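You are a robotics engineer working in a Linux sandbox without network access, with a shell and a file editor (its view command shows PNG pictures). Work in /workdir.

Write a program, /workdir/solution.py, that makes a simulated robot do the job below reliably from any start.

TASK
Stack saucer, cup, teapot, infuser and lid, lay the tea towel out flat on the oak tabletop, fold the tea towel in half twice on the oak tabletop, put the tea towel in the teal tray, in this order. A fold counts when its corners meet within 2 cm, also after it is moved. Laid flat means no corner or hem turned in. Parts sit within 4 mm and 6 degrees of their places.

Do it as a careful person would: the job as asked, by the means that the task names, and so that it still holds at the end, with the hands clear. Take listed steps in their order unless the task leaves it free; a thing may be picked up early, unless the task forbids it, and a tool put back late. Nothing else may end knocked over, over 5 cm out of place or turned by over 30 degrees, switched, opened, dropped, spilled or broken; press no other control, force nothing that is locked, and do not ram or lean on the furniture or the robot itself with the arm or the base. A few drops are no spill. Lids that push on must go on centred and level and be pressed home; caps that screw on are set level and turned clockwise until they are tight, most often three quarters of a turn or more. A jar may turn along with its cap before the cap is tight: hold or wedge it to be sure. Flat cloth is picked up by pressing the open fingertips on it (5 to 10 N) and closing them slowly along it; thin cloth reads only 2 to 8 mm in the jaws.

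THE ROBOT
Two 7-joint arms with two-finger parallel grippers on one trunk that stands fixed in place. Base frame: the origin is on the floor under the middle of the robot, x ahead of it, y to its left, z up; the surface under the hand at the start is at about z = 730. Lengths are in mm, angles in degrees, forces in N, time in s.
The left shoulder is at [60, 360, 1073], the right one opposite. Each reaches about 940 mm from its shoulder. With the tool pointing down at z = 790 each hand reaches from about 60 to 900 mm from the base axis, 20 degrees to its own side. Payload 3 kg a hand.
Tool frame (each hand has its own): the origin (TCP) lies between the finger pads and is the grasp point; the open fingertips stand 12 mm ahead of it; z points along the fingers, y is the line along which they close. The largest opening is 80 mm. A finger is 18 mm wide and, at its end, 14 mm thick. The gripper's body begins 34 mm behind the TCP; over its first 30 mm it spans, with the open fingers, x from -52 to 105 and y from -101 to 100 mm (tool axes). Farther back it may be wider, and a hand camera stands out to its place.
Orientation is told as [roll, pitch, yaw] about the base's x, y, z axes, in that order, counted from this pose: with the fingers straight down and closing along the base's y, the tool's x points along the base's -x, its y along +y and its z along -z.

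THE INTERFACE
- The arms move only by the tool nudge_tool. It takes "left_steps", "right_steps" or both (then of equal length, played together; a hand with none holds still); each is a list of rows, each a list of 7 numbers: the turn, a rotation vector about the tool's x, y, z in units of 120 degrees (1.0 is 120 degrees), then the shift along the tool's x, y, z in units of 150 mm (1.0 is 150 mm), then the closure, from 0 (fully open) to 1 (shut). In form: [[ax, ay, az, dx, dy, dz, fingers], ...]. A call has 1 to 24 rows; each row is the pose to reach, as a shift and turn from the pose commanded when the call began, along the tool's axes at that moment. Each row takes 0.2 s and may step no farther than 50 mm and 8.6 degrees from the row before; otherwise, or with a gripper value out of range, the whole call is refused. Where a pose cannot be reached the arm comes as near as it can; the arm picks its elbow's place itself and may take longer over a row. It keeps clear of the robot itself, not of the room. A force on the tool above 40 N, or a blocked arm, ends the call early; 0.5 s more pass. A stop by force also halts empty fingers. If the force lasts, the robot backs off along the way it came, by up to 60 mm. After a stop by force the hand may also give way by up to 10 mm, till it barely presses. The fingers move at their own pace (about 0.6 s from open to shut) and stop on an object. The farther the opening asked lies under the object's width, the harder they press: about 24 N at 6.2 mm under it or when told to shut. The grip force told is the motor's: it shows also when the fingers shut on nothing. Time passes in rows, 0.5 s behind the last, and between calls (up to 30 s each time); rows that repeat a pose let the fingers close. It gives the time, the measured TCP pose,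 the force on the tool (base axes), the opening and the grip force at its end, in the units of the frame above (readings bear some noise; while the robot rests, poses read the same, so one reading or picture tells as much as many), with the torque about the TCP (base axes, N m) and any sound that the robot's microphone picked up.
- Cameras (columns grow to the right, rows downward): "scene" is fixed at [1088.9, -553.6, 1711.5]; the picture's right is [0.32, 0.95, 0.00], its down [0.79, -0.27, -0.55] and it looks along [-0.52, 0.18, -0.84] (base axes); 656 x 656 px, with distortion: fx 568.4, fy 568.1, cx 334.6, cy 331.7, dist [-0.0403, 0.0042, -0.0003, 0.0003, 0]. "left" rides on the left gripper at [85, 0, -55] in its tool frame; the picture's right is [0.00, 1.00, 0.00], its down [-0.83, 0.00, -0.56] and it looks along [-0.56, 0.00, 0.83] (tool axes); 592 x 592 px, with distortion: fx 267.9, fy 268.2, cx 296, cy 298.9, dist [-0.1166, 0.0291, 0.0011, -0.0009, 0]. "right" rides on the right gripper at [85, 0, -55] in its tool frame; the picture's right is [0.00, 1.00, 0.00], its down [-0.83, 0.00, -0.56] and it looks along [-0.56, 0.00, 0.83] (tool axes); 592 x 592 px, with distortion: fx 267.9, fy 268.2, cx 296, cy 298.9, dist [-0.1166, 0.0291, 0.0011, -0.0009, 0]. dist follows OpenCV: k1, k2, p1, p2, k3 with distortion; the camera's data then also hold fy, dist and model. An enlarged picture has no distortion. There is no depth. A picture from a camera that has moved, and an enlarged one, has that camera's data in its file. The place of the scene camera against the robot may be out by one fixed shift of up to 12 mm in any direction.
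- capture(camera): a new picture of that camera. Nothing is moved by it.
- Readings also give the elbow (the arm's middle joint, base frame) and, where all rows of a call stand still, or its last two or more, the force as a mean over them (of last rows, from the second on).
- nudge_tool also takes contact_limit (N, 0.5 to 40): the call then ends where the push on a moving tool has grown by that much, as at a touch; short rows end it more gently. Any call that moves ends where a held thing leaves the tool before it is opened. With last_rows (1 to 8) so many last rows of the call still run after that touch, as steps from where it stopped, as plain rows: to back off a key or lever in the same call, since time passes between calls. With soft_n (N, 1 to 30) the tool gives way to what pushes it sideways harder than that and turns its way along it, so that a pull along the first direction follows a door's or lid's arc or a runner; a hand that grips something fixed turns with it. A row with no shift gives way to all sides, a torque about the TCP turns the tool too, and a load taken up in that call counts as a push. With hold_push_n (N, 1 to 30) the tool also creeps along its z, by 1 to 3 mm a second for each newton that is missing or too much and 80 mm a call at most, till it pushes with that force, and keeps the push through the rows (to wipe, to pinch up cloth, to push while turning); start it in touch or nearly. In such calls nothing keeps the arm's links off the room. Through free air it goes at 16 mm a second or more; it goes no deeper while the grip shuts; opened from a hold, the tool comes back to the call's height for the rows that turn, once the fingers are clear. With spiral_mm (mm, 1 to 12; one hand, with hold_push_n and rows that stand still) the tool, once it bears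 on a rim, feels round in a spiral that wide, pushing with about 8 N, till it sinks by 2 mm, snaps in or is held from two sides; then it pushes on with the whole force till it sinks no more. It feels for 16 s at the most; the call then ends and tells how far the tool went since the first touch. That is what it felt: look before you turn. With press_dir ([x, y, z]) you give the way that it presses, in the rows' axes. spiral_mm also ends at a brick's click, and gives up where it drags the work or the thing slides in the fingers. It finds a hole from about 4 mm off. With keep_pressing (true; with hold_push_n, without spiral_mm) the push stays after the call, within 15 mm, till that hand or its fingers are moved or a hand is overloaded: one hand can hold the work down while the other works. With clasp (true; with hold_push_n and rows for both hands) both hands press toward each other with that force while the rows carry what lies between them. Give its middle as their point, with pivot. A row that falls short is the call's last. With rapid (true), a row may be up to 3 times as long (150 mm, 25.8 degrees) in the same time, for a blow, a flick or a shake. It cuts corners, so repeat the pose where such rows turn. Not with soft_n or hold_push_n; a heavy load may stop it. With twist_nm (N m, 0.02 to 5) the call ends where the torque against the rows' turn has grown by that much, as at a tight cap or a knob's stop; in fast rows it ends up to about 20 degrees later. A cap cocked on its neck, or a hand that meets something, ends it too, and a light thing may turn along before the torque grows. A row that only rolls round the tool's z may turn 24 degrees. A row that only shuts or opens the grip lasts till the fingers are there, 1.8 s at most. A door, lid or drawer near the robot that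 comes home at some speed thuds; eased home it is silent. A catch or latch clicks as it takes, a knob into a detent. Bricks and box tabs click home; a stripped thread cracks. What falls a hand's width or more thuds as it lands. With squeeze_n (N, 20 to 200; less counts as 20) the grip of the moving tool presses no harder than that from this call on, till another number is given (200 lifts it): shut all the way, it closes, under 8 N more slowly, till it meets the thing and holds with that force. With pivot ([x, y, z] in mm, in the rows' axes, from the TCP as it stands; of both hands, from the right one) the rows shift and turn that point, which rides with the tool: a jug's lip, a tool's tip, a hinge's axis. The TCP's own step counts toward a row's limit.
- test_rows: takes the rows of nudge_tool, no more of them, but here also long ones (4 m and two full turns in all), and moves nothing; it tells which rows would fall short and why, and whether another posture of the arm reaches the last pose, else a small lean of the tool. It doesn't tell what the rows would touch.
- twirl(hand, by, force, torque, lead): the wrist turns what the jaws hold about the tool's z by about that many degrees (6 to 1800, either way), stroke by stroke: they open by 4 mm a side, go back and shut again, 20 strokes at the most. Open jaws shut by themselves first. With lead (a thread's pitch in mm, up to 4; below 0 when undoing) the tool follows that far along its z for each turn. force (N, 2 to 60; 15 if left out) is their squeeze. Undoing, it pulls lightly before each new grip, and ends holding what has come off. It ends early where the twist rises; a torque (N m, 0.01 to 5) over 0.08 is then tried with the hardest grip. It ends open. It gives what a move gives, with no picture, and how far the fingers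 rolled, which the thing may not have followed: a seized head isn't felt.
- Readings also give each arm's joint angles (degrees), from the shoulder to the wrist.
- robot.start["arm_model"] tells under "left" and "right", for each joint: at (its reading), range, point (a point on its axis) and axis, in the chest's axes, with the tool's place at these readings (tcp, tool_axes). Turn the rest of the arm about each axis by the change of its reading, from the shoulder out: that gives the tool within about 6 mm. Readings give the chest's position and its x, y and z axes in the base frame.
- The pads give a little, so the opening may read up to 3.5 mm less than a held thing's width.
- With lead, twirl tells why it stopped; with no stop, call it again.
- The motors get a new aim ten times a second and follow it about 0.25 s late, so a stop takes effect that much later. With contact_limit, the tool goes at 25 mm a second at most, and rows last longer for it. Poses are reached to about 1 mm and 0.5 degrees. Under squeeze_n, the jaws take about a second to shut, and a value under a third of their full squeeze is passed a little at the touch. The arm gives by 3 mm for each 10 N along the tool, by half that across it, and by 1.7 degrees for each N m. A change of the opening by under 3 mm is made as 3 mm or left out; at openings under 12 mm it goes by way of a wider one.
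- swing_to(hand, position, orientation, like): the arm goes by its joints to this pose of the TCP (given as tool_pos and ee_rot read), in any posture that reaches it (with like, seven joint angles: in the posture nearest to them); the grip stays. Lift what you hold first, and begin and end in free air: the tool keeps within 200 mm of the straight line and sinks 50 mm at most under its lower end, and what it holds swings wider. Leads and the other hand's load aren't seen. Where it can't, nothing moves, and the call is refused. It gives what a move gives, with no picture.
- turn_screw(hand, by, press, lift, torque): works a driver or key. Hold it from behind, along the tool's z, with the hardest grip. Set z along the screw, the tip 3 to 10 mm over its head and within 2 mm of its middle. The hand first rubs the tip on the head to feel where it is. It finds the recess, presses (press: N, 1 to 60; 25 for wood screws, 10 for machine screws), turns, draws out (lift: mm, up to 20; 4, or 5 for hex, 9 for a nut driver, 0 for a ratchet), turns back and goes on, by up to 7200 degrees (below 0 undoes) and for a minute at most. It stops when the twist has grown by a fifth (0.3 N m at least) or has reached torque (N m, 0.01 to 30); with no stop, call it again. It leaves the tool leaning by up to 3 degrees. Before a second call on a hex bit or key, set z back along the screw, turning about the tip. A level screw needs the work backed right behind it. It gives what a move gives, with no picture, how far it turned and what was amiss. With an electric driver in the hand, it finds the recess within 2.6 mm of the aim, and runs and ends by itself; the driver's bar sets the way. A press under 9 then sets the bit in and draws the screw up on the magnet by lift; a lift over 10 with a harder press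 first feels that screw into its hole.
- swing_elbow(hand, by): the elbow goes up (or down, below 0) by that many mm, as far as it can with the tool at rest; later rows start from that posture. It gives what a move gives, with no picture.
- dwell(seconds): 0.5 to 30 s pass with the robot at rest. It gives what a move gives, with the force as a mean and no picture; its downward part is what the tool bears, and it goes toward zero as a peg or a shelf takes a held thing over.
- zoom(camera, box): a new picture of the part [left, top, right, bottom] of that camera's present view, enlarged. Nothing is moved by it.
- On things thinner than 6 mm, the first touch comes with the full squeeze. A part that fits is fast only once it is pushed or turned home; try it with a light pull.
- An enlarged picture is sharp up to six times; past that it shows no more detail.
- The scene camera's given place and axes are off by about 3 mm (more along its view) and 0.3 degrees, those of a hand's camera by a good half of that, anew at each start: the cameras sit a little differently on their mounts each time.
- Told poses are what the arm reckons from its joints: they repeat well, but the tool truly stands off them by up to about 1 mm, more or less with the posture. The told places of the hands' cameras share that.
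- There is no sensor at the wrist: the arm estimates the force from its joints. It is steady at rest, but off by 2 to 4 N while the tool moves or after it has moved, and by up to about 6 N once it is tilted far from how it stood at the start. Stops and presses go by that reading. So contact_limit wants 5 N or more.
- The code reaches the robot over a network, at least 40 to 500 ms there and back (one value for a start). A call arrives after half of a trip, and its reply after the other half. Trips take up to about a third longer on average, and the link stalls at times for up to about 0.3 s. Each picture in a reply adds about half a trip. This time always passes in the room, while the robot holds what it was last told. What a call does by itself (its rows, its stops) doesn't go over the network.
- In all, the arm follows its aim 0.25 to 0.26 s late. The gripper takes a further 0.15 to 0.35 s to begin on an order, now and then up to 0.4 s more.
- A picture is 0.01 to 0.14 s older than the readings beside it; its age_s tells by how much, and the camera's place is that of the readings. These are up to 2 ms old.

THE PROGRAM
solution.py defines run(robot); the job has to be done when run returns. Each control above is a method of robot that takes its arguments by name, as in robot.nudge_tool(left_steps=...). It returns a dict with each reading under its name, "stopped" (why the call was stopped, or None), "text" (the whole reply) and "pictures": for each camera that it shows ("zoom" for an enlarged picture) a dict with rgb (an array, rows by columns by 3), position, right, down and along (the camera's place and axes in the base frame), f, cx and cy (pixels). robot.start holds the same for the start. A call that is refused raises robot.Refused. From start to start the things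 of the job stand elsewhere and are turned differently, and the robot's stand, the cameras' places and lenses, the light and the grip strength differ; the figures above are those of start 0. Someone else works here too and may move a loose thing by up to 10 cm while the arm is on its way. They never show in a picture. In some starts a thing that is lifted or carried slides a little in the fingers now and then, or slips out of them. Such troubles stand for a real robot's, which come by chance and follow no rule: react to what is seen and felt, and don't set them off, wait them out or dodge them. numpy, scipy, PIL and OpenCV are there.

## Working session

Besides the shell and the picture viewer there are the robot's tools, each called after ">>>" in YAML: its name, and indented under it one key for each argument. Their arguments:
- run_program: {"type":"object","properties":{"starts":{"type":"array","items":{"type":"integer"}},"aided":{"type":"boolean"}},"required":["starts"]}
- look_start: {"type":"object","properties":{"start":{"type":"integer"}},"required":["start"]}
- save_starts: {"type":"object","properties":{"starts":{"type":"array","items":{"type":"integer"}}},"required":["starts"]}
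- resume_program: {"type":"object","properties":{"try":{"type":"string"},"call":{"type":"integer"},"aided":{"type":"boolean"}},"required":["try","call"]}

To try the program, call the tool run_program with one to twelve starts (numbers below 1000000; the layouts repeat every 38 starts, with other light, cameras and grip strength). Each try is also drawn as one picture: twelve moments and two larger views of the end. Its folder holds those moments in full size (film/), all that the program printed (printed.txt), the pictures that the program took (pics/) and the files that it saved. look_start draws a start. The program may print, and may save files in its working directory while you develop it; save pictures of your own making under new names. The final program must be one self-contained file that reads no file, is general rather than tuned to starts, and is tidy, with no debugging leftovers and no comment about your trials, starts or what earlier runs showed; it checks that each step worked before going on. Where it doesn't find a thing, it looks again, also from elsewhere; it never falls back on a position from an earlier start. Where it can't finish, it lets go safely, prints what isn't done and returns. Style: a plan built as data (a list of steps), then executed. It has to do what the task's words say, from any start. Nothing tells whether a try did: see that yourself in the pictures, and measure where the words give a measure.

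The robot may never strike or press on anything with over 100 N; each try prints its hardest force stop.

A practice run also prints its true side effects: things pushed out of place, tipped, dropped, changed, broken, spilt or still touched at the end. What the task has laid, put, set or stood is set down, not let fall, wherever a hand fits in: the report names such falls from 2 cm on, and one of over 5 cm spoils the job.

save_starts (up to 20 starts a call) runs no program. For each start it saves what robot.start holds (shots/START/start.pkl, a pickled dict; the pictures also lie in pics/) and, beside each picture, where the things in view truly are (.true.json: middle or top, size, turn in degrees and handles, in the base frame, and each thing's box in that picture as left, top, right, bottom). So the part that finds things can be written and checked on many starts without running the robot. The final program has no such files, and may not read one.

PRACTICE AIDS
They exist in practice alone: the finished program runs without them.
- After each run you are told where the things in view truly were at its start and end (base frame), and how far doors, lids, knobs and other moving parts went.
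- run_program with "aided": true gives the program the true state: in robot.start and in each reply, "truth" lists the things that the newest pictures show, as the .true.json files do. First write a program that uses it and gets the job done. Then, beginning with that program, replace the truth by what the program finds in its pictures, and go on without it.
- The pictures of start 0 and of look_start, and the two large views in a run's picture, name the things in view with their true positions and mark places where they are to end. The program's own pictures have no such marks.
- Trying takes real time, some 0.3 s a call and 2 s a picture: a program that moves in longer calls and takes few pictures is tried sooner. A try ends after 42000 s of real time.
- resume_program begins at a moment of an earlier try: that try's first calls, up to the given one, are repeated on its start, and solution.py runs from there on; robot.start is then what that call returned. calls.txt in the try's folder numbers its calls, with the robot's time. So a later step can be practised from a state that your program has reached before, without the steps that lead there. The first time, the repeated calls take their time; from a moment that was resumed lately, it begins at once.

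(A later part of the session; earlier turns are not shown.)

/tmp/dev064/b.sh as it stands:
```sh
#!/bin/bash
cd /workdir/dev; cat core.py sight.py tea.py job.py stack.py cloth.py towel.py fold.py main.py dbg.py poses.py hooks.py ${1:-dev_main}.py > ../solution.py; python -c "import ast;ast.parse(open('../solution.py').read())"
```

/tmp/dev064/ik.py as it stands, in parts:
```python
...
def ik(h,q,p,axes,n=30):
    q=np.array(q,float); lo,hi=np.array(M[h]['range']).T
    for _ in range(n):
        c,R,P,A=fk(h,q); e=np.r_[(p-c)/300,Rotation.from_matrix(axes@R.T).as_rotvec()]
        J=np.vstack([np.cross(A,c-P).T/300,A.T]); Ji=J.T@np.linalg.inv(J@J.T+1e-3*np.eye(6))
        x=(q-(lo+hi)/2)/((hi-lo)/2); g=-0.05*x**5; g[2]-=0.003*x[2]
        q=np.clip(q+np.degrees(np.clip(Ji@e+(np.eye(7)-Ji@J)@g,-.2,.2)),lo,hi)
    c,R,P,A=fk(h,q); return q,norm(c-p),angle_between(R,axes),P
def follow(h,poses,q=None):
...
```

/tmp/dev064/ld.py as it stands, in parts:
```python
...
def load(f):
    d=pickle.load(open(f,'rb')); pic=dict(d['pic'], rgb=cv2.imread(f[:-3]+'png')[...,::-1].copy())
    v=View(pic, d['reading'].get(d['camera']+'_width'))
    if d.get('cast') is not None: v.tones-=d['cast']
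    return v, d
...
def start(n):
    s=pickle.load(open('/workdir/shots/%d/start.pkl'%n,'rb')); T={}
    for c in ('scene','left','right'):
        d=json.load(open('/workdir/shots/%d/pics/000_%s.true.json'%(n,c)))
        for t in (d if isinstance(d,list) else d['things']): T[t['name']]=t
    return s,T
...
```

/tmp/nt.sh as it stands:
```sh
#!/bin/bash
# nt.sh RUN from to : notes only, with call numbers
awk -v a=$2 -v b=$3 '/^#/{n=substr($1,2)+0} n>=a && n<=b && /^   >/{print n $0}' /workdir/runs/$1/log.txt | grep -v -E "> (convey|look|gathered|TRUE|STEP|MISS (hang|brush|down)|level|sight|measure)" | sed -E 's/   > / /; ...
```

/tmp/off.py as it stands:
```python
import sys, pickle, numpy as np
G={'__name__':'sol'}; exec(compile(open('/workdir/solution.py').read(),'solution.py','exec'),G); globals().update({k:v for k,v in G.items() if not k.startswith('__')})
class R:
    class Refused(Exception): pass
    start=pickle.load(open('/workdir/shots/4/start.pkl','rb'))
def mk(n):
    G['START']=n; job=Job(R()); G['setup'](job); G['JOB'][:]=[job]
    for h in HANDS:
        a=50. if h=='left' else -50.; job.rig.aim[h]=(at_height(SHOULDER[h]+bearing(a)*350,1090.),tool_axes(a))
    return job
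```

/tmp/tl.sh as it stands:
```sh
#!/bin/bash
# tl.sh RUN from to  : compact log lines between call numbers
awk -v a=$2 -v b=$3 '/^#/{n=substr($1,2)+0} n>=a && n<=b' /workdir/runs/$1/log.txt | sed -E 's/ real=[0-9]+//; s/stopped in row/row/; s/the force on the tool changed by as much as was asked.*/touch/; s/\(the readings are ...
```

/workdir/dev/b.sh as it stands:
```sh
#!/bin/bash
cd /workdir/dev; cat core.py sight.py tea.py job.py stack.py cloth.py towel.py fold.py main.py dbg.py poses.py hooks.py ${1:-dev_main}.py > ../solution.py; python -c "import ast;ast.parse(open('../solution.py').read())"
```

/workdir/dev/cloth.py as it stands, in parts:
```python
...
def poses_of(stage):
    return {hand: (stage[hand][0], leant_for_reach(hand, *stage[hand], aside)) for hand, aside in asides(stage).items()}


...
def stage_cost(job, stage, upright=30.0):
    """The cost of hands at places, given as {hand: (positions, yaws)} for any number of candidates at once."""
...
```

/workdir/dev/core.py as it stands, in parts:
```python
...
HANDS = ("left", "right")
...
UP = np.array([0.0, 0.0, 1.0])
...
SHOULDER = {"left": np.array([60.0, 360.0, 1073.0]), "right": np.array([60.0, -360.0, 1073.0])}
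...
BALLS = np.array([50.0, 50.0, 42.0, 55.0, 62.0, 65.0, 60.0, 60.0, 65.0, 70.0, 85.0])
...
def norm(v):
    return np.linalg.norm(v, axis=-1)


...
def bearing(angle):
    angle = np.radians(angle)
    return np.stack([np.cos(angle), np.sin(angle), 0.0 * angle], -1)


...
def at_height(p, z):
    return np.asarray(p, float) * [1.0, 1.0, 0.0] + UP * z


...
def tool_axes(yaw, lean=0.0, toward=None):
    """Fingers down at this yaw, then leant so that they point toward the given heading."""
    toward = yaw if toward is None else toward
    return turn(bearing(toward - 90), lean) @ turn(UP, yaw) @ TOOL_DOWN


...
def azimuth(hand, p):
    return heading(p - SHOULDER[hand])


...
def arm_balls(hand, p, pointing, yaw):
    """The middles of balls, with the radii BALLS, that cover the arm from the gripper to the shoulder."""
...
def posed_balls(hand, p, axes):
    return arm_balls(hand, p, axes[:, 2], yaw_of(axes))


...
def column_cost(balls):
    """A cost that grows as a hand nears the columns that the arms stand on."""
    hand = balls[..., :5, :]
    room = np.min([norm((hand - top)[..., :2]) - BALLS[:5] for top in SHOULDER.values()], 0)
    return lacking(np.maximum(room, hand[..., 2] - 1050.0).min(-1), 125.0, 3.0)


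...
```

```bash
cd /workdir; /tmp/tl.sh 067_start0 128 150 400 | cut -c1-400 | head -50
```

```text
#128 R[3] [441.0,-421.2,836.3] [0.3,0.1,-29.7] F[-0.6,-0.6,-1.9] w80.0/0 t=207.5 
#129 test_rows   right hand would fall short: row 1,2,3,4,5 (row 1: joint 5,6 at its end (1 is at the shoulder); short by 71.0 mm and 3.0 degrees; another posture of the arm reaches the last pose)
#130 swing_elbow   right hand out of reach,approached as far as the arm can: row 1
#132 L[3] [674.7,628.3,1090.7] [0.1,0.2,49.6] F[0.4,-0.7,0.1] w79.6/0 t=210.6 
#133 test_rows   right hand would fall short: row 1 (row 1: joint 5,6 at its end (1 is at the shoulder); short by 117.0 mm and 0.0 degrees; another posture of the arm reaches the last pose)
#134 test_rows   right hand would fall short: row 1 (row 1: joint 5,6 at its end (1 is at the shoulder); short by 133.0 mm and 1.0 degrees; another posture of the arm reaches the last pose)
#135 test_rows   right hand would fall short: row 1 (row 1: joint 5,6 at its end (1 is at the shoulder); short by 181.0 mm and 1.0 degrees; another posture of the arm reaches the last pose)
#136 test_rows   right hand would fall short: row 1 (row 1: joint 5,6 at its end (1 is at the shoulder); short by 109.0 mm and 1.0 degrees; another posture of the arm reaches the last pose)
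#137 test_rows   right hand would fall short: row 1 (row 1: joint 5,6 at its end (1 is at the shoulder); short by 181.0 mm and 1.0 degrees; another posture of the arm reaches the last pose)
#138 test_rows   right hand would fall short: row 1 (row 1: joint 5,6 at its end (1 is at the shoulder); short by 128.0 mm and 0.0 degrees; another posture of the arm reaches the last pose)
#139 test_rows   right hand would fall short: row 1 (row 1: joint 5,6 at its end (1 is at the shoulder); short by 175.0 mm and 0.0 degrees; another posture of the arm reaches the last pose)
#140 test_rows   right hand would fall short: row 1 (row 1: joint 5,6 at its end (1 is at the shoulder); short by 120.0 mm and 1.0 degrees; another posture of the arm reaches the last pose)
#141 test_rows   right hand would fall short: row 1 (row 1: joint 5,6 at its end (1 is at the shoulder); short by 181.0 mm and 1.0 degrees; another posture of the arm reaches the last pose)
#142 test_rows   right hand would fall short: row 1 (row 1: joint 5,6 at its end (1 is at the shoulder); short by 118.0 mm and 7.0 degrees; another posture of the arm reaches the last pose)
#143 R[9] [433.1,-436.2,850.4] [0.4,-0.3,-31.0] F[-0.8,0.5,-0.7] w80.0/0 t=215.1  right hand out of reach,approached as far as the arm can: row 1 (row 1: joint 5,6 at its end (1 is at the shoulder); short by 25.0 mm and 1.0 degrees)
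>FAILED fold the tea towel in half again row 1 steps farther than a row can; nothing moved 215.10
Traceback (most recent call last):
  File "solution.py",line 2394,in run
    step.action(job)
    ~~~~~~~~~~~^^^^^
  File "solution.py",line 2307,in fold_again
    bring_within_reach(job,*job.outline.box(job.crease))
    ~~~~~~~~~~~~~~~~~~^^^^^^^^^^^^^^^^^^^^^^^^^^^^^^^^^^^
  File "solution.py",line 2215,in bring_within_reach
    move_folded(job,frame,goal)
    ~~~~~~~~~~~^^^^^^^^^^^^^^^^^^
  File "solution.py",line 2177,in move_folded
    job.outline = see_towel(job,closely=True); miss(job,'slid')
                  ~~~~~~~~~^^^^^^^^^^^^^^^^^^^
  File "solution.py",line 1274,in see_towel
    hand = job.hover(place,360.0)
  File "solution.py",line 872,in hover
    return self.go_to_best(options)
           ~~~~~~~~~~~~~~~^^^^^^^^^
  File "solution.py",line 809,in go_to_best
    self.park(other(hand))
    ~~~~~~~~~^^^^^^^^^^^^^
  File "solution.py",line 830,in park
    self.rig.play(self.legs_to(goals),persist=3)
    ~~~~~~~~~~~~~^^^^^^^^^^^^^^^^^^^^^^^^^^^^^^^^
  File "solution.py",line 331,in play
    reply = self.call("nudge_tool",**{hand + "_steps": self.steps(hand,part) for hand in part[0]},**options)
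  File "solution.py",line 2422,in _logged
    rep = _call(self,control,**kw); NCALL[0] += 1
  File "solution.py",line 248,in call
    reply = getattr(self.robot,control)(**arguments)
```

```bash
cd /workdir; python - <<'E'
import pickle
S=pickle.load(open('shots/4/start.pkl','rb'))
for j in S['arm_model']['right']['joints'] if 'joints' in S['arm_model']['right'] else S['arm_model']['right']: print(j)
E
/tmp/tl.sh 067_start0 108 128 260 | grep -v "^>TRUE" | sed 's/TRUE.*//' ; cat dev/ik.py | cut -c1-200; tail -c 1500 runs/067_start0/calls.txt
```

```text
at
range
point
axis
slides
tcp
tool_axes
#108 L[3] [415.8,627.9,1090.7] [0.2,0.2,49.7] F[-0.1,-0.9,-1.2] w79.6/0 t=195.7 
#109 test_rows   right hand would fall short: row 1 (row 1: joint 5,6 at its end (1 is at the shoulder); short by 62.0 mm and 5.0 degrees; another posture of the arm reaches the last pose)
#110 test_rows   right hand would fall short: row 1 (row 1: joint 5,6 at its end (1 is at the shoulder); short by 85.0 mm and 6.0 degrees; another posture of the arm reaches the last pose)
#111 test_rows   right hand would fall short: row 1 (row 1: joint 5,6 at its end (1 is at the shoulder); short by 133.0 mm and 7.0 degrees; another posture of the arm reaches the last pose)
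#112 test_rows   right hand would fall short: row 1 (row 1: joint 5,6 at its end (1 is at the shoulder); short by 55.0 mm and 4.0 degrees; another posture of the arm reaches the last pose)
#113 test_rows   right hand would fall short: row 1 (row 1: joint 5,6 at its end (1 is at the shoulder); short by 130.0 mm and 7.0 degrees; another posture of the arm reaches the last pose)
#114 test_rows   right hand would fall short: row 1 (row 1: joint 5,6 at its end (1 is at the shoulder); short by 71.0 mm and 5.0 degrees; another posture of the arm reaches the last pose)
#115 test_rows   right hand would fall short: row 1 (row 1: joint 5,6 at its end (1 is at the shoulder); short by 113.0 mm and 6.0 degrees; another posture of the arm reaches the last pose)
#116 test_rows   right hand would fall short: row 1 (row 1: joint 5,6 at its end (1 is at the shoulder); short by 116.0 mm and 6.0 degrees; another posture of the arm reaches the last pose)
#117 test_rows   right hand would fall short: row 1 (row 1: joint 5,6 at its end (1 is at the shoulder); short by 101.0 mm and 6.0 degrees; another posture of the arm reaches the last pose)
#119 R[3] [327.7,-485.8,835.7] [-0.3,7.8,-29.8] F[-0.4,-0.1,0.3] w80.0/0 t=200.5 
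#120 test_rows   right hand would fall short: row 1,2,3,4,5 (row 1: joint 5,6 at its end (1 is at the shoulder); short by 74.0 mm and 6.0 degrees; another posture of the arm reaches the last pose)
#121 swing_elbow   right hand out of reach,approached as far as the arm can: row 1
#123 L[3] [544.4,628.2,1091.3] [0.0,0.0,49.7] F[0.2,-0.3,-1.1] w79.6/0 t=204.3 
#124 test_rows   right hand would fall short: row 1 (row 1: joint 5,6 at its end (1 is at the shoulder); short by 99.0 mm and 5.0 degrees; another posture of the arm reaches the last pose)
#125 test_rows   right hand would fall short: row 1 (row 1: joint 5,6 at its end (1 is at the shoulder); short by 144.0 mm and 7.0 degrees; another posture of the arm reaches the last pose)
#126 test_rows   right hand would fall short: row 1 (row 1: joint 5,6 at its end (1 is at the shoulder); short by 192.0 mm and 8.0 degrees; another posture of the arm reaches the last pose)
#128 R[3] [441.0,-421.2,836.3] [0.3,0.1,-29.7] F[-0.6,-0.6,-1.9] w80.0/0 t=207.5 
exec(open('/workdir/dev/ld.py').read())
S0=pickle.load(open('/workdir/shots/3/start.pkl','rb')); M=S0['arm_model']; CH=np.array([0,0,1073.])
def fk(h,q):
    m=M[h]; R=np.eye(3); t=np.zeros(3); P=[];A=[]
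    for a,p,d in zip(np.array(m['axis']),np.array(m['point']),np.array(q)-m['at']):
        P.append(R@p+t+CH); A.append(R@a); r=turn(a,d); t=t+R@(p-r@p); R=R@r
    return R@m['tcp']+t+CH, R@np.array(m['tool_axes']).T, np.array(P), np.array(A)
def ik(h,q,p,axes,n=30):
    q=np.array(q,float); lo,hi=np.array(M[h]['range']).T
    for _ in range(n):
        c,R,P,A=fk(h,q); e=np.r_[(p-c)/300,Rotation.from_matrix(axes@R.T).as_rotvec()]
        J=np.vstack([np.cross(A,c-P).T/300,A.T]); Ji=J.T@np.linalg.inv(J@J.T+1e-3*np.eye(6))
        x=(q-(lo+hi)/2)/((hi-lo)/2); g=-0.05*x**5; g[2]-=0.003*x[2]
        q=np.clip(q+np.degrees(np.clip(Ji@e+(np.eye(7)-Ji@J)@g,-.2,.2)),lo,hi)
    c,R,P,A=fk(h,q); return q,norm(c-p),angle_between(R,axes),P
def follow(h,poses,q=None):
    q=M[h]['at'] if q is None else q; p0,a0=fk(h,q)[:2]; worst=0
    for p,a in poses:
        w=Rotation.from_matrix(a0.T@a).as_rotvec(); n=int(max(norm(p-p0)/60,norm(w)/0.2))+1
        for s in np.arange(1,n+1)/n:
            q,e,r,P=ik(h,q,p0+(p-p0)*s,a0@Rotation.from_rotvec(w*s).as_matrix(),5)
        q,e,r,P=ik(h,q,p,a,10); worst=max(worst,e); p0,a0=p,a
    return q,worst,P
1.7 s test_rows
302 262.1 s test_rows
303 262.3 s test_rows
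304 262.6 s test_rows
305 262.9 s test_rows
306 263.1 s test_rows
307 263.4 s test_rows
308 263.6 s test_rows
309 263.9 s test_rows
310 264.1 s test_rows
311 264.4 s test_rows
312 264.6 s test_rows
313 264.9 s test_rows
314 265.3 s test_rows
315 265.6 s test_rows
316 265.8 s test_rows
317 266.1 s test_rows
318 266.3 s test_rows
319 266.6 s test_rows
320 266.8 s test_rows
321 267.1 s test_rows
322 267.4 s test_rows
323 267.6 s test_rows
324 267.9 s test_rows
325 268.1 s test_rows
326 268.4 s test_rows
327 269.4 s swing_elbow
328 269.8 s test_rows
329 271.2 s nudge_tool
330 271.6 s test_rows
331 271.8 s test_rows
332 272.1 s test_rows
333 272.3 s test_rows
334 272.6 s test_rows
335 272.9 s test_rows
336 273.2 s test_rows
337 273.4 s test_rows
338 273.7 s test_rows
339 274.0 s test_rows
340 274.2 s test_rows
341 275.3 s swing_elbow
342 275.6 s test_rows
343 277.0 s nudge_tool
344 277.3 s test_rows
345 277.6 s test_rows
346 277.8 s test_rows
347 278.1 s test_rows
348 278.3 s test_rows
349 278.6 s test_rows
350 278.8 s test_rows
351 279.1 s test_rows
352 279.3 s test_rows
353 279.6 s test_rows
354 279.9 s test_rows
355 280.9 s swing_elbow
356 281.2 s test_rows
357 282.6 s nudge_tool
358 282.9 s test_rows
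359 283.2 s test_rows
360 283.4 s test_rows
361 283.7 s test_rows
362 284.0 s test_rows
363 284.3 s test_rows
364 284.5 s test_rows
365 284.8 s test_rows
366 285.0 s test_rows
367 285.3 s test_rows
368 286.3 s nudge_tool
```

```bash
cd /workdir; python - <<'E'
import pickle
S=pickle.load(open('shots/4/start.pkl','rb'))
for h in ('left','right'): print(S['arm_model'][h]['range'], S['arm_model'][h]['at'])
E
/tmp/tl.sh 067_start0 86 107 240 | grep -v "^>TRUE" | sed 's/TRUE.*//' | cut -c1-200
```

```text
[[-164.0, 164.0], [-99.0, 99.0], [-164.0, 164.0], [6.0, 174.0], [-164.0, 164.0], [-33.0, 179.0], [-209.0, 119.0]] [45.26, -3.05, 3.39, 122.58, 0.2, 60.42, 48.57]
[[-164.0, 164.0], [-99.0, 99.0], [-164.0, 164.0], [6.0, 174.0], [-164.0, 164.0], [-33.0, 179.0], [-209.0, 119.0]] [-27.17, -24.72, 2.33, 148.94, 1.2, 55.73, -25.82]
#86 R[9] [404.3,-461.8,1090.7] [0.0,-0.5,120.3] F[-0.4,-0.3,-2.2] w80.0/0 t=177.1 
#87 R[11] [404.6,-461.8,1091.0] [0.0,0.2,-59.9] F[-0.4,-0.3,-0.5] w80.0/0 t=180.1 
>fold [-156.0,-60.0,2.0] [-156.0,-60.0,0.0] -180.00 [199.5,277.5] [2.0,2.0,2.0,2.0] 0.77 1.01 277.50 
>STEP fold the tea towel in half again 180.10 150
>within 137.99
>reach 0 30.50 ((r [-156.0,-60.0] 0.00 10.00))
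#89 R[9] [404.9,-461.0,806.0] [0.2,-10.0,0.1] F[-1.4,0.0,-0.4] w80.0/0 t=183.6 
#90 R[3] [404.5,-460.3,748.8] [0.1,-10.0,0.0] F[-0.4,0.5,-0.1] w80.0/0 t=185.0 
>CLOSE right 359.20
#91 R[6] [440.1,-420.3,748.3] [0.3,-9.8,-29.8] F[-0.3,0.4,-1.0] w80.0/0 t=186.9 
#92 R[1] [440.1,-420.4,748.3] [0.3,-9.8,-29.7] F[-0.35,0.45,-1.02] w80.0/0 t=187.9 
#93 R[4] [440.3,-420.2,836.4] [0.2,-10.0,-29.7] F[-1.4,-1.1,-0.7] w80.0/0 t=189.5 
#94 test_rows   right hand would fall short: row 2,3,4,5 (row 2: joint 5,6 at its end (1 is at the shoulder); short by 59.0 mm and 2.0 degrees; another posture of the arm reaches the last pose)
#95 test_rows   right hand would fall short: row 2,3,4,5 (row 2: joint 5,6 at its end (1 is at the shoulder); short by 59.0 mm and 4.0 degrees; another posture of the arm reaches the last pose)
#96 test_rows   right hand would fall short: row 2,3,4,5 (row 2: joint 5,6 at its end (1 is at the shoulder); short by 59.0 mm and 4.0 degrees; another posture of the arm reaches the last pose)
#97 test_rows   right hand would fall short: row 2,3,4,5 (row 2: joint 5,6 at its end (1 is at the shoulder); short by 59.0 mm and 7.0 degrees; another posture of the arm reaches the last pose)
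#98 test_rows   right hand would fall short: row 2,3,4,5 (row 2: joint 5,6 at its end (1 is at the shoulder); short by 59.0 mm and 14.0 degrees; another posture of the arm reaches the last pose)
#99 test_rows   right hand would fall short: row 2,3,4,5 (row 2: joint 5,6 at its end (1 is at the shoulder); short by 58.0 mm and 30.0 degrees; another posture of the arm reaches the last pose)
#100 test_rows   right hand would fall short: row 2,3,4,5 (row 2: joint 5,6 at its end (1 is at the shoulder); short by 58.0 mm and 41.0 degrees; another posture of the arm reaches the last pose)
#101 test_rows   right hand would fall short: row 1,2,3,4,5 (row 1: joint 5,6 at its end (1 is at the shoulder); short by 15.0 mm and 2.0 degrees; another posture of the arm reaches the last pose)
#102 test_rows   right hand would fall short: row 2,3,4,5 (row 2: joint 5,6 at its end (1 is at the shoulder); short by 17.0 mm and 2.0 degrees; another posture of the arm reaches the last pose)
#103 test_rows   right hand would fall short: row 1,2,3,4,5 (row 1: joint 5,6 at its end (1 is at the shoulder); short by 15.0 mm and 8.0 degrees; another posture of the arm reaches the last pose)
#104 test_rows   right hand would fall short: row 1,2,3,4,5 (row 1: joint 5,6 at its end (1 is at the shoulder); short by 15.0 mm and 11.0 degrees; another posture of the arm reaches the last pose)
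#105 test_rows   right hand would fall short: row 2,3,4,5 (row 2: joint 5,6 at its end (1 is at the shoulder); short by 75.0 mm and 5.0 degrees; another posture of the arm reaches the last pose)
#106 swing_elbow   right hand out of reach,approached as far as the arm can: row 1
```

```bash
cd /workdir; cat dev/ld.py; cat > /tmp/o2.py <<'E'
exec(open('/workdir/dev/ik.py').read())
def bend(hand,p,pointing):
    b=arm_balls(hand,p,pointing,0.); wrist,elbow=b[5],b[8]; out=bearing(azimuth(hand,wrist))
    f=wrist-elbow
    return np.degrees(np.arctan2(f@out,-f[2])-np.arctan2(pointing@out,-pointing[2]))
for z in (744,800,900):
  for r in (300,340,380,420,460,520):
    row=[]
    for lean in (-20,0,20):
        p=at_height(SHOULDER['right']+bearing(0)*r,z); a=tool_axes(0,lean)
        q,e,P=follow('right',[(p+UP*200,a),(p,a)]); row.append('%4d(%4d) j4 %d e%d'%(q[5],bend('right',p,a[:,2]),q[3],e))
    print(z,r,row)
E
python /tmp/o2.py; ls dev/e3*.py; grep -l "passed its limit" runs/06[56]*/log.txt
```

```text
import sys, pickle, glob, json, os
_src=''.join(open('/workdir/dev/%s.py'%m).read() for m in ('core','sight','tea','job','stack','cloth','towel') if os.path.exists('/workdir/dev/%s.py'%m))
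def note(*a): pass
exec(compile(_src,'lib','exec'))
def load(f):
    d=pickle.load(open(f,'rb')); pic=dict(d['pic'], rgb=cv2.imread(f[:-3]+'png')[...,::-1].copy())
    v=View(pic, d['reading'].get(d['camera']+'_width'))
    if d.get('cast') is not None: v.tones-=d['cast']
    return v, d
def shot(run, n): return load(glob.glob('/workdir/runs/%s/shots/%03d.pkl'%(run,n))[0])
def sample(view, P):
    v,seen=view.sample(view.rgb,P); return (v*np.where(seen,1,0.4)[...,None]).astype(np.uint8)
def start(n):
    s=pickle.load(open('/workdir/shots/%d/start.pkl'%n,'rb')); T={}
    for c in ('scene','left','right'):
        d=json.load(open('/workdir/shots/%d/pics/000_%s.true.json'%(n,c)))
        for t in (d if isinstance(d,list) else d['things']): T[t['name']]=t
    return s,T
def save(im,name='a'): cv2.imwrite('/workdir/view/%s.png'%name,np.ascontiguousarray(im)[...,::-1])
def tile(ims,cols):
    ims=list(ims); ims+=[np.zeros_like(ims[0])]*(-len(ims)%cols)
    return np.vstack([np.hstack(ims[i:i+cols]) for i in range(0,len(ims),cols)])
def r1(v): return np.round(np.asarray(v, float), 1).tolist()
def overlay(v,part,pl,size=300):
    c=v.project(pl.at(part.height*0.6)); half=v.focal[0]/norm(pl.at(part.height*0.6)-v.origin)*(part.radius*1.25+12); k=size/2/half
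    im=cv2.warpAffine(v.rgb,np.array([[k,0,size/2-k*c[0]],[0,k,size/2-k*c[1]]]),(size,size),flags=cv2.INTER_CUBIC)
    S=spokes(pl.axis,48)
    for r,h,w,wt,lo,hi in part.rims:
        P=pl.at(h)+S*r; s=v.origin-P; e=np.degrees(np.arctan2(s@pl.axis,(s*S).sum(-1)))
        for p in (v.project(P)[(e>lo)&(e<hi)]-c)*k+size/2: cv2.circle(im,(int(p[0]*8),int(p[1]*8)),6,(255,0,0),-1,cv2.LINE_AA,3)
    return im
NAMES=dict(saucer='blue-rimmed saucer',cup='wide teacup',teapot='little teapot',infuser='tea infuser',lid='teapot lid')
def true_placing(T,part):
    t=T[NAMES[part.name]]; c=np.array(t['centre'],float)
    if part is CUP: c-=14*bearing(t['yaw'])
    return Placing(c-UP*part.height/2,UP,t['yaw'])
744 300 ['  24(  36) j4 157 e0', '  -7(   4) j4 167 e0', ' -33( -34) j4 173 e134']
744 340 ['  28(  40) j4 150 e0', '  -2(   9) j4 161 e0', ' -33( -27) j4 167 e42']
744 380 ['  32(  44) j4 143 e0', '   1(  13) j4 155 e0', ' -33( -20) j4 162 e0']
744 420 ['  36(  48) j4 135 e0', '   6(  18) j4 148 e0', ' -27( -15) j4 156 e0']
744 460 ['  40(  52) j4 127 e0', '  10(  22) j4 141 e0', ' -22( -10) j4 149 e0']
744 520 ['  47(  59) j4 114 e0', '  17(  29) j4 130 e0', ' -14(  -2) j4 139 e0']
800 300 ['  33(  46) j4 159 e0', '   4(  16) j4 172 e0', ' -33( -21) j4 174 e77']
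800 340 ['  36(  48) j4 152 e0', '   7(  19) j4 165 e0', ' -28( -16) j4 173 e7']
800 380 ['  39(  52) j4 145 e0', '  10(  23) j4 158 e0', ' -23( -11) j4 167 e0']
800 420 ['  43(  55) j4 137 e0', '  14(  26) j4 151 e0', ' -19(  -6) j4 160 e0']
800 460 ['  46(  59) j4 129 e0', '  17(  29) j4 144 e0', ' -14(  -2) j4 153 e0']
800 520 ['  52(  64) j4 116 e0', '  23(  35) j4 132 e0', '  -8(   3) j4 143 e0']
900 300 ['  53(  65) j4 159 e0', '  30(  43) j4 173 e0', '   8(  13) j4 174 e141']
900 340 ['  54(  66) j4 152 e0', '  29(  42) j4 166 e0', '   0(  11) j4 174 e46']
900 380 ['  55(  67) j4 145 e0', '  30(  42) j4 159 e0', '   0(  11) j4 171 e0']
900 420 ['  57(  69) j4 137 e0', '  31(  43) j4 152 e0', '   0(  12) j4 164 e0']
900 460 ['  59(  71) j4 129 e0', '  32(  44) j4 144 e0', '   2(  14) j4 157 e0']
900 520 ['  63(  76) j4 116 e0', '  36(  48) j4 133 e0', '   5(  17) j4 146 e0']
dev/e3.py
dev/e30.py
dev/e31.py
dev/e32.py
dev/e33.py
dev/e34.py
dev/e35.py
runs/065_start26/log.txt
runs/065_start4/log.txt
runs/066_start26/log.txt
runs/066_start27/log.txt
runs/066_start4/log.txt
runs/066_start5/log.txt
```

```bash
cd /workdir; cat dev/e34.py | cut -c1-250; grep -h -E "^   >" runs/066_start4/log.txt | head -12 | cut -c1-200; grep -m3 -B3 "passed its limit" runs/066_start4/log.txt | cut -c1-260
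```

```text
def q(rig, h): return str(np.round(rig.reading[h + '_joint angles']).astype(int).tolist()).replace(' ', '')
def run(robot):
    job = Job(robot); JOB.append(job); setup(job); rig = job.rig
    job.placings[Part('other2', 170., 90., 0, (), ())] = Placing(job.table.at(-90, 300, 4.), UP)
    try:
        job.park('left')
        t = truth(rig, 'tea towel'); c = np.array(t['centre'], float)
        spots = [job.table.at(u, v) for u in (-255., -235.) for v in np.arange(-160., 141., 20.)]
        spots = [p for p in spots if 325 < norm((p - SHOULDER['right'])[:2]) < 520 and norm((p - c)[:2]) > 150 and clear_of_trays(job, p) > 50]
        rng = np.random.default_rng(START); done = 0
        for k in range(200):
            point = spots[rng.integers(len(spots))]; yaw = rng.uniform(0, 180); lean = rng.choice([0, 10, 10, 20, 20])
            options = [o for o in press_poses(job, 'right', [(0., point, yaw)], 42.) if abs(-o[1]['right'][1][2, 2] - np.cos(np.radians(lean))) < 1e-3 and o[0] < 100]
            if not options: continue
            try: poses = reachable(job, [options[rng.integers(len(options))]], 42.)
            except Failed: continue
            p, axes = poses['right']
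            press(job, poses, 42., 9., 14.)
            out = bearing(azimuth('right', p))
            log('   > press', 'd=%d' % norm((p - SHOULDER['right'])[:2]), 'out %d side %d' % (np.degrees(axes[:, 2] @ out), np.degrees(axes[:, 2] @ np.cross(UP, out))), 'STOPPED' if 'limit' in (rig.reading['stopped'] or '') else 'ok', q(rig, 'right')
            rig.move('right', (p + UP * 70, None, 42.)); done += 1
            if done == 20: break
    except Exception:
        import traceback; log(traceback.format_exc())
   > reach 0 20.77 ((r [-235.0, -80.0] -87.96 20.00))
   > press d=338 out -7 side 18 ok [-30,20,8,154,48,20,19]
   > reach 0 10.80 ((r [-235.0, -40.0] 14.55 10.00))
   > press d=325 out -8 side -4 ok [-15,19,-2,159,-23,11,-8]
   > reach 0 17.92 ((r [-255.0, -100.0] -35.66 10.00))
   > press d=327 out 9 side -1 ok [-12,25,-14,168,-11,-22,22]
   > reach 0 15.77 ((r [-255.0, -120.0] -23.11 10.00))
   > press d=336 out 9 side 0 ok [-37,25,9,166,8,-22,-13]
   > reach 0 36.48 ((r [-235.0, -140.0] -94.11 20.00))
   > press d=363 out 8 side -17 ok [18,34,-21,152,74,-9,21]
   > reach 0 37.51 ((r [-235.0, -140.0] -37.99 20.00))
   > press d=363 out 19 side -2 ok [-18,29,-8,165,2,-33,12]
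   > reach 0 10.31 ((r [-235.0, -40.0] 31.98 10.00))
#39 nudge_tool R[9] [375.7, -440.1, 802.3] [0.0, 9.9, 31.8] F[0.0, -1.8, -2.1] w41.8/0 t=67.9 real=1 
#40 nudge_tool R[3] [375.3, -439.9, 746.4] [0.0, 9.8, 31.8] F[-1.3, -1.3, 0.0] w41.8/0 t=69.1 real=1 
#41 nudge_tool R[13] [375.5, -439.7, 743.9] [0.0, 9.8, 31.8] F[-1.57, -0.96, 2.44] w41.8/0 t=70.2 real=1 STOP stopped in row 3 (right hand): the force on the tool passed its limit at 40 N (the readings are from after the stop); the commanded pose is now the me
--
   > reach 0 39.65 ((r [-235.0, -100.0] 24.01 10.00))
#45 nudge_tool R[5] [375.3, -500.7, 805.8] [0.1, -10.0, 23.9] F[-1.3, -1.0, 0.3] w42.5/0 t=73.8 real=1  stops so far: 1, the hardest at 40 N
#46 nudge_tool R[3] [375.9, -499.7, 749.0] [0.1, -9.9, 24.0] F[-1.1, -1.2, -0.5] w42.5/0 t=75.0 real=1  stops so far: 1, the hardest at 40 N
#47 nudge_tool R[13] [375.5, -500.1, 743.6] [0.0, -9.8, 24.0] F[-1.59, -1.94, 6.52] w38.5/0 t=77.2 real=1 STOP stopped in row 7 (right hand): the force on the tool passed its limit at 40 N (the readings are from after the stop); the commanded pose is now the m
--
   > reach 0 20.39 ((r [-235.0, -40.0] 88.51 20.00))
#71 nudge_tool R[5] [376.0, -440.6, 803.1] [0.2, 19.6, 88.5] F[-1.6, -1.5, -1.5] w42.2/0 t=125.7 real=1  stops so far: 2, the hardest at 40 N
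#72 nudge_tool R[3] [375.6, -440.2, 746.6] [0.3, 20.0, 88.6] F[0.2, -1.7, -1.1] w42.2/0 t=126.9 real=1  stops so far: 2, the hardest at 40 N
#73 nudge_tool R[13] [375.2, -439.5, 744.6] [0.1, 19.7, 88.5] F[-2.19, -2.93, 8.12] w33.9/0 t=129.3 real=1 STOP stopped in row 8 (right hand): the force on the tool passed its limit at 46 N (the readings are from after the stop); the commanded pose is now the 
```

```bash
cd /workdir; grep -h "> press d=" runs/06[56]*/log.txt | python -c "
import sys,re,numpy as np
R=[]
for l in sys.stdin:
    m=re.search(r'd=(\d+).*?(STOPPED|ok).*?\[([-\d,]+)\]',l)
    if m: R.append((int(m[1]),m[2]=='STOPPED',*map(int,m[3].split(','))))
R=np.array(R); print(len(R))
for name,col,edges in (('j6',7,(-40,-20,-10,-3,4,10,16,24,50)),('j4',5,(120,140,148,153,158,163,175)),('d',0,(300,340,370,400,430,460,520)),('j5',6,(-170,-40,-10,10,40,170))):
    print(name,[(a,b,int(R[(R[:,col]>=a)&(R[:,col]<b),1].sum()),int(((R[:,col]>=a)&(R[:,col]<b)).sum())) for a,b in zip(edges,edges[1:])])
print(R[R[:,1]==1][:,[0,2,3,4,5,6,7]].tolist())
"
```

```text
80
j6 [(-40, -20, 1, 13), (-20, -10, 2, 7), (-10, -3, 1, 11), (-3, 4, 3, 8), (4, 10, 0, 7), (10, 16, 5, 13), (16, 24, 3, 10), (24, 50, 3, 11)]
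j4 [(120, 140, 1, 5), (140, 148, 2, 13), (148, 153, 3, 16), (153, 158, 4, 17), (158, 163, 6, 18), (163, 175, 2, 11)]
d [(300, 340, 7, 29), (340, 370, 8, 27), (370, 400, 1, 7), (400, 430, 1, 11), (430, 460, 1, 4), (460, 520, 0, 2)]
j5 [(-170, -40, 7, 29), (-40, -10, 3, 18), (-10, 10, 2, 11), (10, 40, 3, 12), (40, 170, 3, 10)]
[[333, -4, 32, 46, 164, 18, -7], [418, 12, 37, 44, 139, -66, 37], [366, 9, 30, 34, 150, -76, 17], [350, 46, 31, -6, 162, -39, -31], [383, 4, 34, 40, 147, -77, 22], [366, 114, 32, -40, 154, 16, 13], [436, 86, 28, -15, 143, 38, 12], [333, 70, 23, -2, 157, 61, 1], [350, 58, 25, -2, 164, -1, -19], [350, 51, 22, -2, 159, -30, -1], [325, -12, 20, -6, 159, -34, 10], [345, -59, 29, 38, 160, 45, -14], [325, -12, 20, -5, 155, -89, 17], [325, -10, 22, 7, 160, 49, -3], [357, -77, 28, 27, 152, -73, 13], [331, -95, 44, 55, 154, -94, 35], [357, -80, 28, 38, 152, -114, 30], [325, -6, 19, -7, 159, -2, 11]]
```

```bash
cd /workdir; /tmp/tl.sh 067_start8 405 455 250 | grep -v -E "^>TRUE|>choose" | sed 's/TRUE.*//; s/another posture of the arm reaches the last pose/AP/g; s/the arm would meet the other arm/MEET/g; s/ hand would fall short//g' | cut -c1-170
```

```text
#405 test_rows   right: row 3,4,5 (row 3: MEET; short by 13.0 mm and 8.0 degrees; AP)
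#406 swing_elbow   left hand out of reach,approached as far as the arm can: row 1 stops so far: 2,the hardest at 148 N
#407 swing_elbow   right hand out of reach,approached as far as the arm can: row 1 stops so far: 2,the hardest at 148 N
#409 R[3] [586.6,-395.9,991.8] [0.2,-0.2,139.9] F[-1.2,-2.3,-2.7] w80.0/0 t=611.5  stops so far: 2,the hardest at 148 N
#411 R[21] [328.3,-616.8,1077.8] [-0.4,0.1,-26.4] F[0.2,-0.5,0.1] w80.0/0 t=616.5  stops so far: 2,the hardest at 148 N
#412 R[4] [286.1,-628.2,1090.1] [-0.1,-0.1,-50.1] F[0.5,-0.4,-1.4] w80.0/0 t=617.9  stops so far: 2,the hardest at 148 N
#413 swing_to R[0] [285.6,-628.2,1089.6] [-0.1,-0.1,-50.0] F[-0.5,-0.9,0.5] w80.0/0 t=623.9  stops so far: 2,the hardest at 148 N
>reach 3 37.07 ((r [-29.5,-18.1] -3.21 10.00))
#415 R[13] [530.9,-417.2,806.3] [-0.1,9.9,-3.2] F[-1.0,-0.8,-0.3] w42.0/0 t=627.2  stops so far: 2,the hardest at 148 N
#416 R[3] [531.1,-416.9,748.4] [0.3,10.2,-3.2] F[-1.0,0.7,1.0] w13.9/0 t=628.4  stops so far: 2,the hardest at 148 N
>gathered 
#417 R[2] [530.8,-416.9,755.8] [0.3,10.2,-3.2] F[1.4,0.9,-1.9] w13.9/0 t=629.4  stops so far: 2,the hardest at 148 N
#418 R[1] [530.8,-416.9,755.6] [0.3,10.2,-3.2] F[1.34,0.7,-1.79] w13.9/0 t=630.2  stops so far: 2,the hardest at 148 N
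#419 R[4] [530.8,-416.9,755.6] [0.3,10.2,-3.2] F[1.33,0.74,-1.8] w0.0/20 t=632.6  stops so far: 2,the hardest at 148 N
>pinch 0.00 ((3.50 20.40)) 
#420 test_rows   left: row 1,2,3,10 (row 1: MEET; short by 29.0 mm and 3.0 degrees; AP)
#421 test_rows   left: row 12 (row 12: MEET; short by 19.0 mm and 0.0 degrees; AP) right: row 11 (row 11: the arm would meet the oth
#422 test_rows   left: row 12 (row 12: MEET; short by 8.0 mm and 0.0 degrees; AP) right: row 12 (row 12: the arm would meet the othe
#423 test_rows   left: row 1,2,3,10 (row 1: MEET; short by 29.0 mm and 3.0 degrees; AP)
#424 test_rows   left: row 12 (row 12: MEET; short by 19.0 mm and 0.0 degrees; AP) right: row 11 (row 11: the arm would meet the oth
#425 test_rows   left: row 1,2,3 (row 1: MEET; short by 29.0 mm and 3.0 degrees; AP)
#426 test_rows   left: row 1,2,3,10 (row 1: MEET; short by 29.0 mm and 3.0 degrees; AP)
#427 test_rows   left: row 12 (row 12: MEET; short by 19.0 mm and 0.0 degrees; AP) right: row 11 (row 11: the arm would meet the oth
#428 test_rows   left: row 12 (row 12: MEET; short by 19.0 mm and 0.0 degrees; AP) right: row 11 (row 11: the arm would meet the oth
#429 test_rows   left: row 12 (row 12: MEET; short by 19.0 mm and 0.0 degrees; AP) right: row 11 (row 11: the arm would meet the oth
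#430 test_rows   right: row 12 (row 12: MEET; short by 10.0 mm and 0.0 degrees; AP)
#431 test_rows   right: row 12 (row 12: MEET; short by 10.0 mm and 0.0 degrees; AP)
#432 test_rows   left: row 1,2,3,10 (row 1: MEET; short by 29.0 mm and 3.0 degrees; AP)
#433 test_rows   right: row 12 (row 12: MEET; short by 10.0 mm and 0.0 degrees; AP)
>FAILED lay the tea towel out flat no way was found to spread the towel 632.60
>STEP lay the tea towel out flat 632.60 563
#434 L[1] [322.3,-360.9,792.3] [21.7,-15.7,-77.9] F[-0.62,0.07,0.22] w80.0/0 t=636.3  stops so far: 2,the hardest at 148 N
#435 L[4] [322.2,-361.0,863.4] [21.7,-15.7,-77.9] F[0.7,1.2,0.4] w80.0/0 t=637.7  left hand out of reach,approached as far as the arm can: row 4 (row 4: MEET; short by 17
#436 test_rows   left: row 1 (row 1: MEET; short by 142.0 mm and 26.0 degrees; AP)
#437 test_rows   left: row 1 (row 1: MEET; short by 191.0 mm and 27.0 degrees; AP)
#438 test_rows   left: row 1 (row 1: MEET; short by 140.0 mm and 26.0 degrees; AP)
#439 test_rows   left: row 1 (row 1: MEET; short by 143.0 mm and 27.0 degrees; AP)
#440 test_rows   left: row 1 (row 1: MEET; short by 130.0 mm and 23.0 degrees; no clear posture reaches the last pose from here; it does with the tool turned by [-26.0,13
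#441 test_rows   left: row 1 (row 1: MEET; short by 142.0 mm and 26.0 degrees; AP)
#442 test_rows   left: row 1 (row 1: MEET; short by 191.0 mm and 27.0 degrees; AP)
#443 test_rows   left: row 1 (row 1: MEET; short by 140.0 mm and 26.0 degrees; AP)
#444 test_rows   left: row 1 (row 1: MEET; short by 143.0 mm and 27.0 degrees; AP)
#445 test_rows   left: row 1 (row 1: MEET; short by 130.0 mm and 23.0 degrees; no clear posture reaches the last pose from here; it does with the tool turned by [-26.0,13
#446 test_rows   left: row 1 (row 1: MEET; short by 142.0 mm and 26.0 degrees; AP)
#447 test_rows   left: row 1 (row 1: MEET; short by 191.0 mm and 27.0 degrees; AP)
#448 test_rows   left: row 1 (row 1: MEET; short by 140.0 mm and 26.0 degrees; AP)
#449 test_rows   left: row 1 (row 1: MEET; short by 143.0 mm and 27.0 degrees; AP)
#450 test_rows   left: row 1 (row 1: MEET; short by 130.0 mm and 23.0 degrees; no clear posture reaches the last pose from here; it does with the tool turned by [-26.0,13
#451 L[21] [322.2,-361.0,863.4] [21.7,-15.7,-77.9] F[0.5,1.2,0.3] w80.0/0 t=640.3  left hand out of reach,approached as far as the arm can: row 1 (row 1: MEET; short by 4
>FAILED lay the tea towel out flat the way of the left hand was barred 640.30
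>STEP lay the tea towel out flat 640.30 570
#452 test_rows   left: row 1 (row 1: MEET; short by 142.0 mm and 26.0 degrees; AP)
#453 test_rows   left: row 1 (row 1: MEET; short by 191.0 mm and 27.0 degrees; AP)
#454 test_rows   left: row 1 (row 1: MEET; short by 140.0 mm and 26.0 degrees; AP)
#455 test_rows   left: row 1 (row 1: MEET; short by 143.0 mm and 27.0 degrees; AP)
```

```bash
cd /workdir; cat > /tmp/o1.py <<'E'
exec(open('/tmp/off.py').read())
job=mk(8)
for L,Rr,yl,yr in (((322,-361,792),(531,-417,756),-78,-3),((363,-362,792),(544,-383,754),-14,164),((343,-363,792),(460,-797,792),-44,135),((243,-331,770),(243,-565,770),-158,80),((255,-331,770),(255,-565,770),-158,80),((279,-319,770),(279,-553,770),-68,110)):
  for z in (0,850,930):
    st={'left':(np.array([L[0],L[1],max(z,L[2])],float),yl),'right':(np.array([Rr[0],Rr[1],max(z,Rr[2])],float),yr)}
    P=poses_of(st); a,b=(posed_balls(h,*P[h]) for h in HANDS)
    d=norm(a[:,None]-b)-BALLS[:,None]-BALLS; i,j=np.unravel_index(d.argmin(),d.shape)
    print(L,z,'gap %.0f'%d.min(),i,j,'cost %.0f'%stage_cost(job,st),'col %.0f'%column_cost(a))
E
python /tmp/o1.py; grep -h "choose spread" runs/067_start8/log.txt | tail -14 | cut -c28-140
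```

```text
(322, -361, 792) 0 gap 62 1 2 cost 16 col 0
(322, -361, 792) 850 gap 50 4 10 cost 25 col 0
(322, -361, 792) 930 gap 31 4 9 cost 43 col 0
(363, -362, 792) 0 gap -34 4 6 cost 10157 col 0
(363, -362, 792) 850 gap -32 4 5 cost 10144 col 0
(363, -362, 792) 930 gap -38 4 6 cost 10152 col 0
(343, -363, 792) 0 gap 123 5 10 cost 0 col 0
(343, -363, 792) 850 gap 114 5 10 cost 0 col 0
(343, -363, 792) 930 gap 112 4 9 cost 0 col 0
(243, -331, 770) 0 gap 64 4 10 cost 15 col 0
(243, -331, 770) 850 gap 41 4 10 cost 34 col 0
(243, -331, 770) 930 gap 47 3 10 cost 28 col 0
(255, -331, 770) 0 gap 74 4 10 cost 9 col 0
(255, -331, 770) 850 gap 53 4 10 cost 23 col 0
(255, -331, 770) 930 gap 59 3 10 cost 19 col 0
(279, -319, 770) 0 gap 74 4 5 cost 35 col 17
(279, -319, 770) 850 gap 76 4 10 cost 29 col 17
(279, -319, 770) 930 gap 45 0 10 cost 47 col 17
l 27.32 18.80 ((l [-330.0, 69.0, 40.0] 179) (r [-330.0, -165.0, 40.0] -48))
l 32.34 23.07 ((l [-330.0, 57.0, 40.0] 179) (r [-330.0, -177.0, 40.0] -48))
l 38.88 18.80 ((l [-330.0, 69.0, 40.0] 179) (r [-330.0, -165.0, 40.0] -108))
l 39.91 18.80 ((l [-330.0, 69.0, 40.0] 179) (r [-330.0, -165.0, 40.0] -78))
l 42.02 23.07 ((l [-330.0, 57.0, 40.0] 179) (r [-330.0, -177.0, 40.0] -108))
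l 46.00 33.79 ((l [-330.0, 57.0, 40.0] -150) (r [-330.0, -177.0, 40.0] -48))
l 47.85 18.80 ((l [-330.0, 69.0, 40.0] 179) (r [-330.0, -165.0, 40.0] -18))
l 51.71 28.11 ((l [-330.0, 57.0, 40.0] -150) (r [-330.0, -177.0, 40.0] -108))
l 56.91 28.97 ((l [-342.0, 57.0, 40.0] 179) (r [-342.0, -177.0, 40.0] -108))
l 64.97 28.97 ((l [-342.0, 57.0, 40.0] 179) (r [-342.0, -177.0, 40.0] -18))
l 80.93 18.80 ((l [-342.0, 81.0, 40.0] 179) (r [-342.0, -153.0, 40.0] 11))
l 112.86 14.16 ((l [-294.0, 81.0, 40.0] -90) (r [-294.0, -153.0, 40.0] -18))
l 145.27 32.88 ((l [-330.0, 69.0, 40.0] -150) (r [-330.0, -165.0, 40.0] -18))
l 205.13 18.80 ((l [-318.0, 81.0, 40.0] 179) (r [-318.0, -153.0, 40.0] -138))
```

```bash
cd /workdir; bash dev/b.sh; (cd /tmp; python /workdir/dev/mock.py 3 2>&1 | tail -4 | cut -c1-250); /tmp/nt.sh 064_start541 0 140 250 | grep -v -E "TRUE\[\[" | head -50; bash dev/b.sh e35
```

```text
   > FAILED lay the tea towel out flat a corner or hem of the towel is turned in 297.60
3 state put_away sim s 499 calls 274 cpu 16
12 plan cup[true [497,167,759] y135 t0] (25 right 222 -1 0 -86)
17 plan cup[true [497,167,759] y135 t0] (20 right 42 1 0 93)
23 plan cup[true [497,167,759] y135 t0] (15 right 46 1 0 89)
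32 down cup[true [393,81,764] y-137 t0] -0 
39 seated cup[true [399,87,764] y-138 t0] [6,6,0] 0.00
39 plan teapot[true [496,293,770] y-45 t0] (16 left 315 1 0 89)
47 plan teapot[true [496,293,770] y-45 t0] (10 left 180 1 0 89)
53 plan teapot[true [496,293,770] y-45 t0] (7 left 180 1 0 88)
79 FAILED stand the teapot on the cup the teapot was not found 123.20
79 plan teapot[true [418,112,825] y31 t0] (43 right 180 1 0 -137)
97 FAILED stand the teapot on the cup the cup was not found 142.30
97 plan teapot[true [418,112,825] y31 t0] (43 right 180 1 0 -137)
115 FAILED stand the teapot on the cup the cup was not found 161.60
115 plan teapot[true [418,112,825] y31 t0] (43 right 180 1 0 -137)
133 FAILED stand the teapot on the cup the cup was not found 180.70
```

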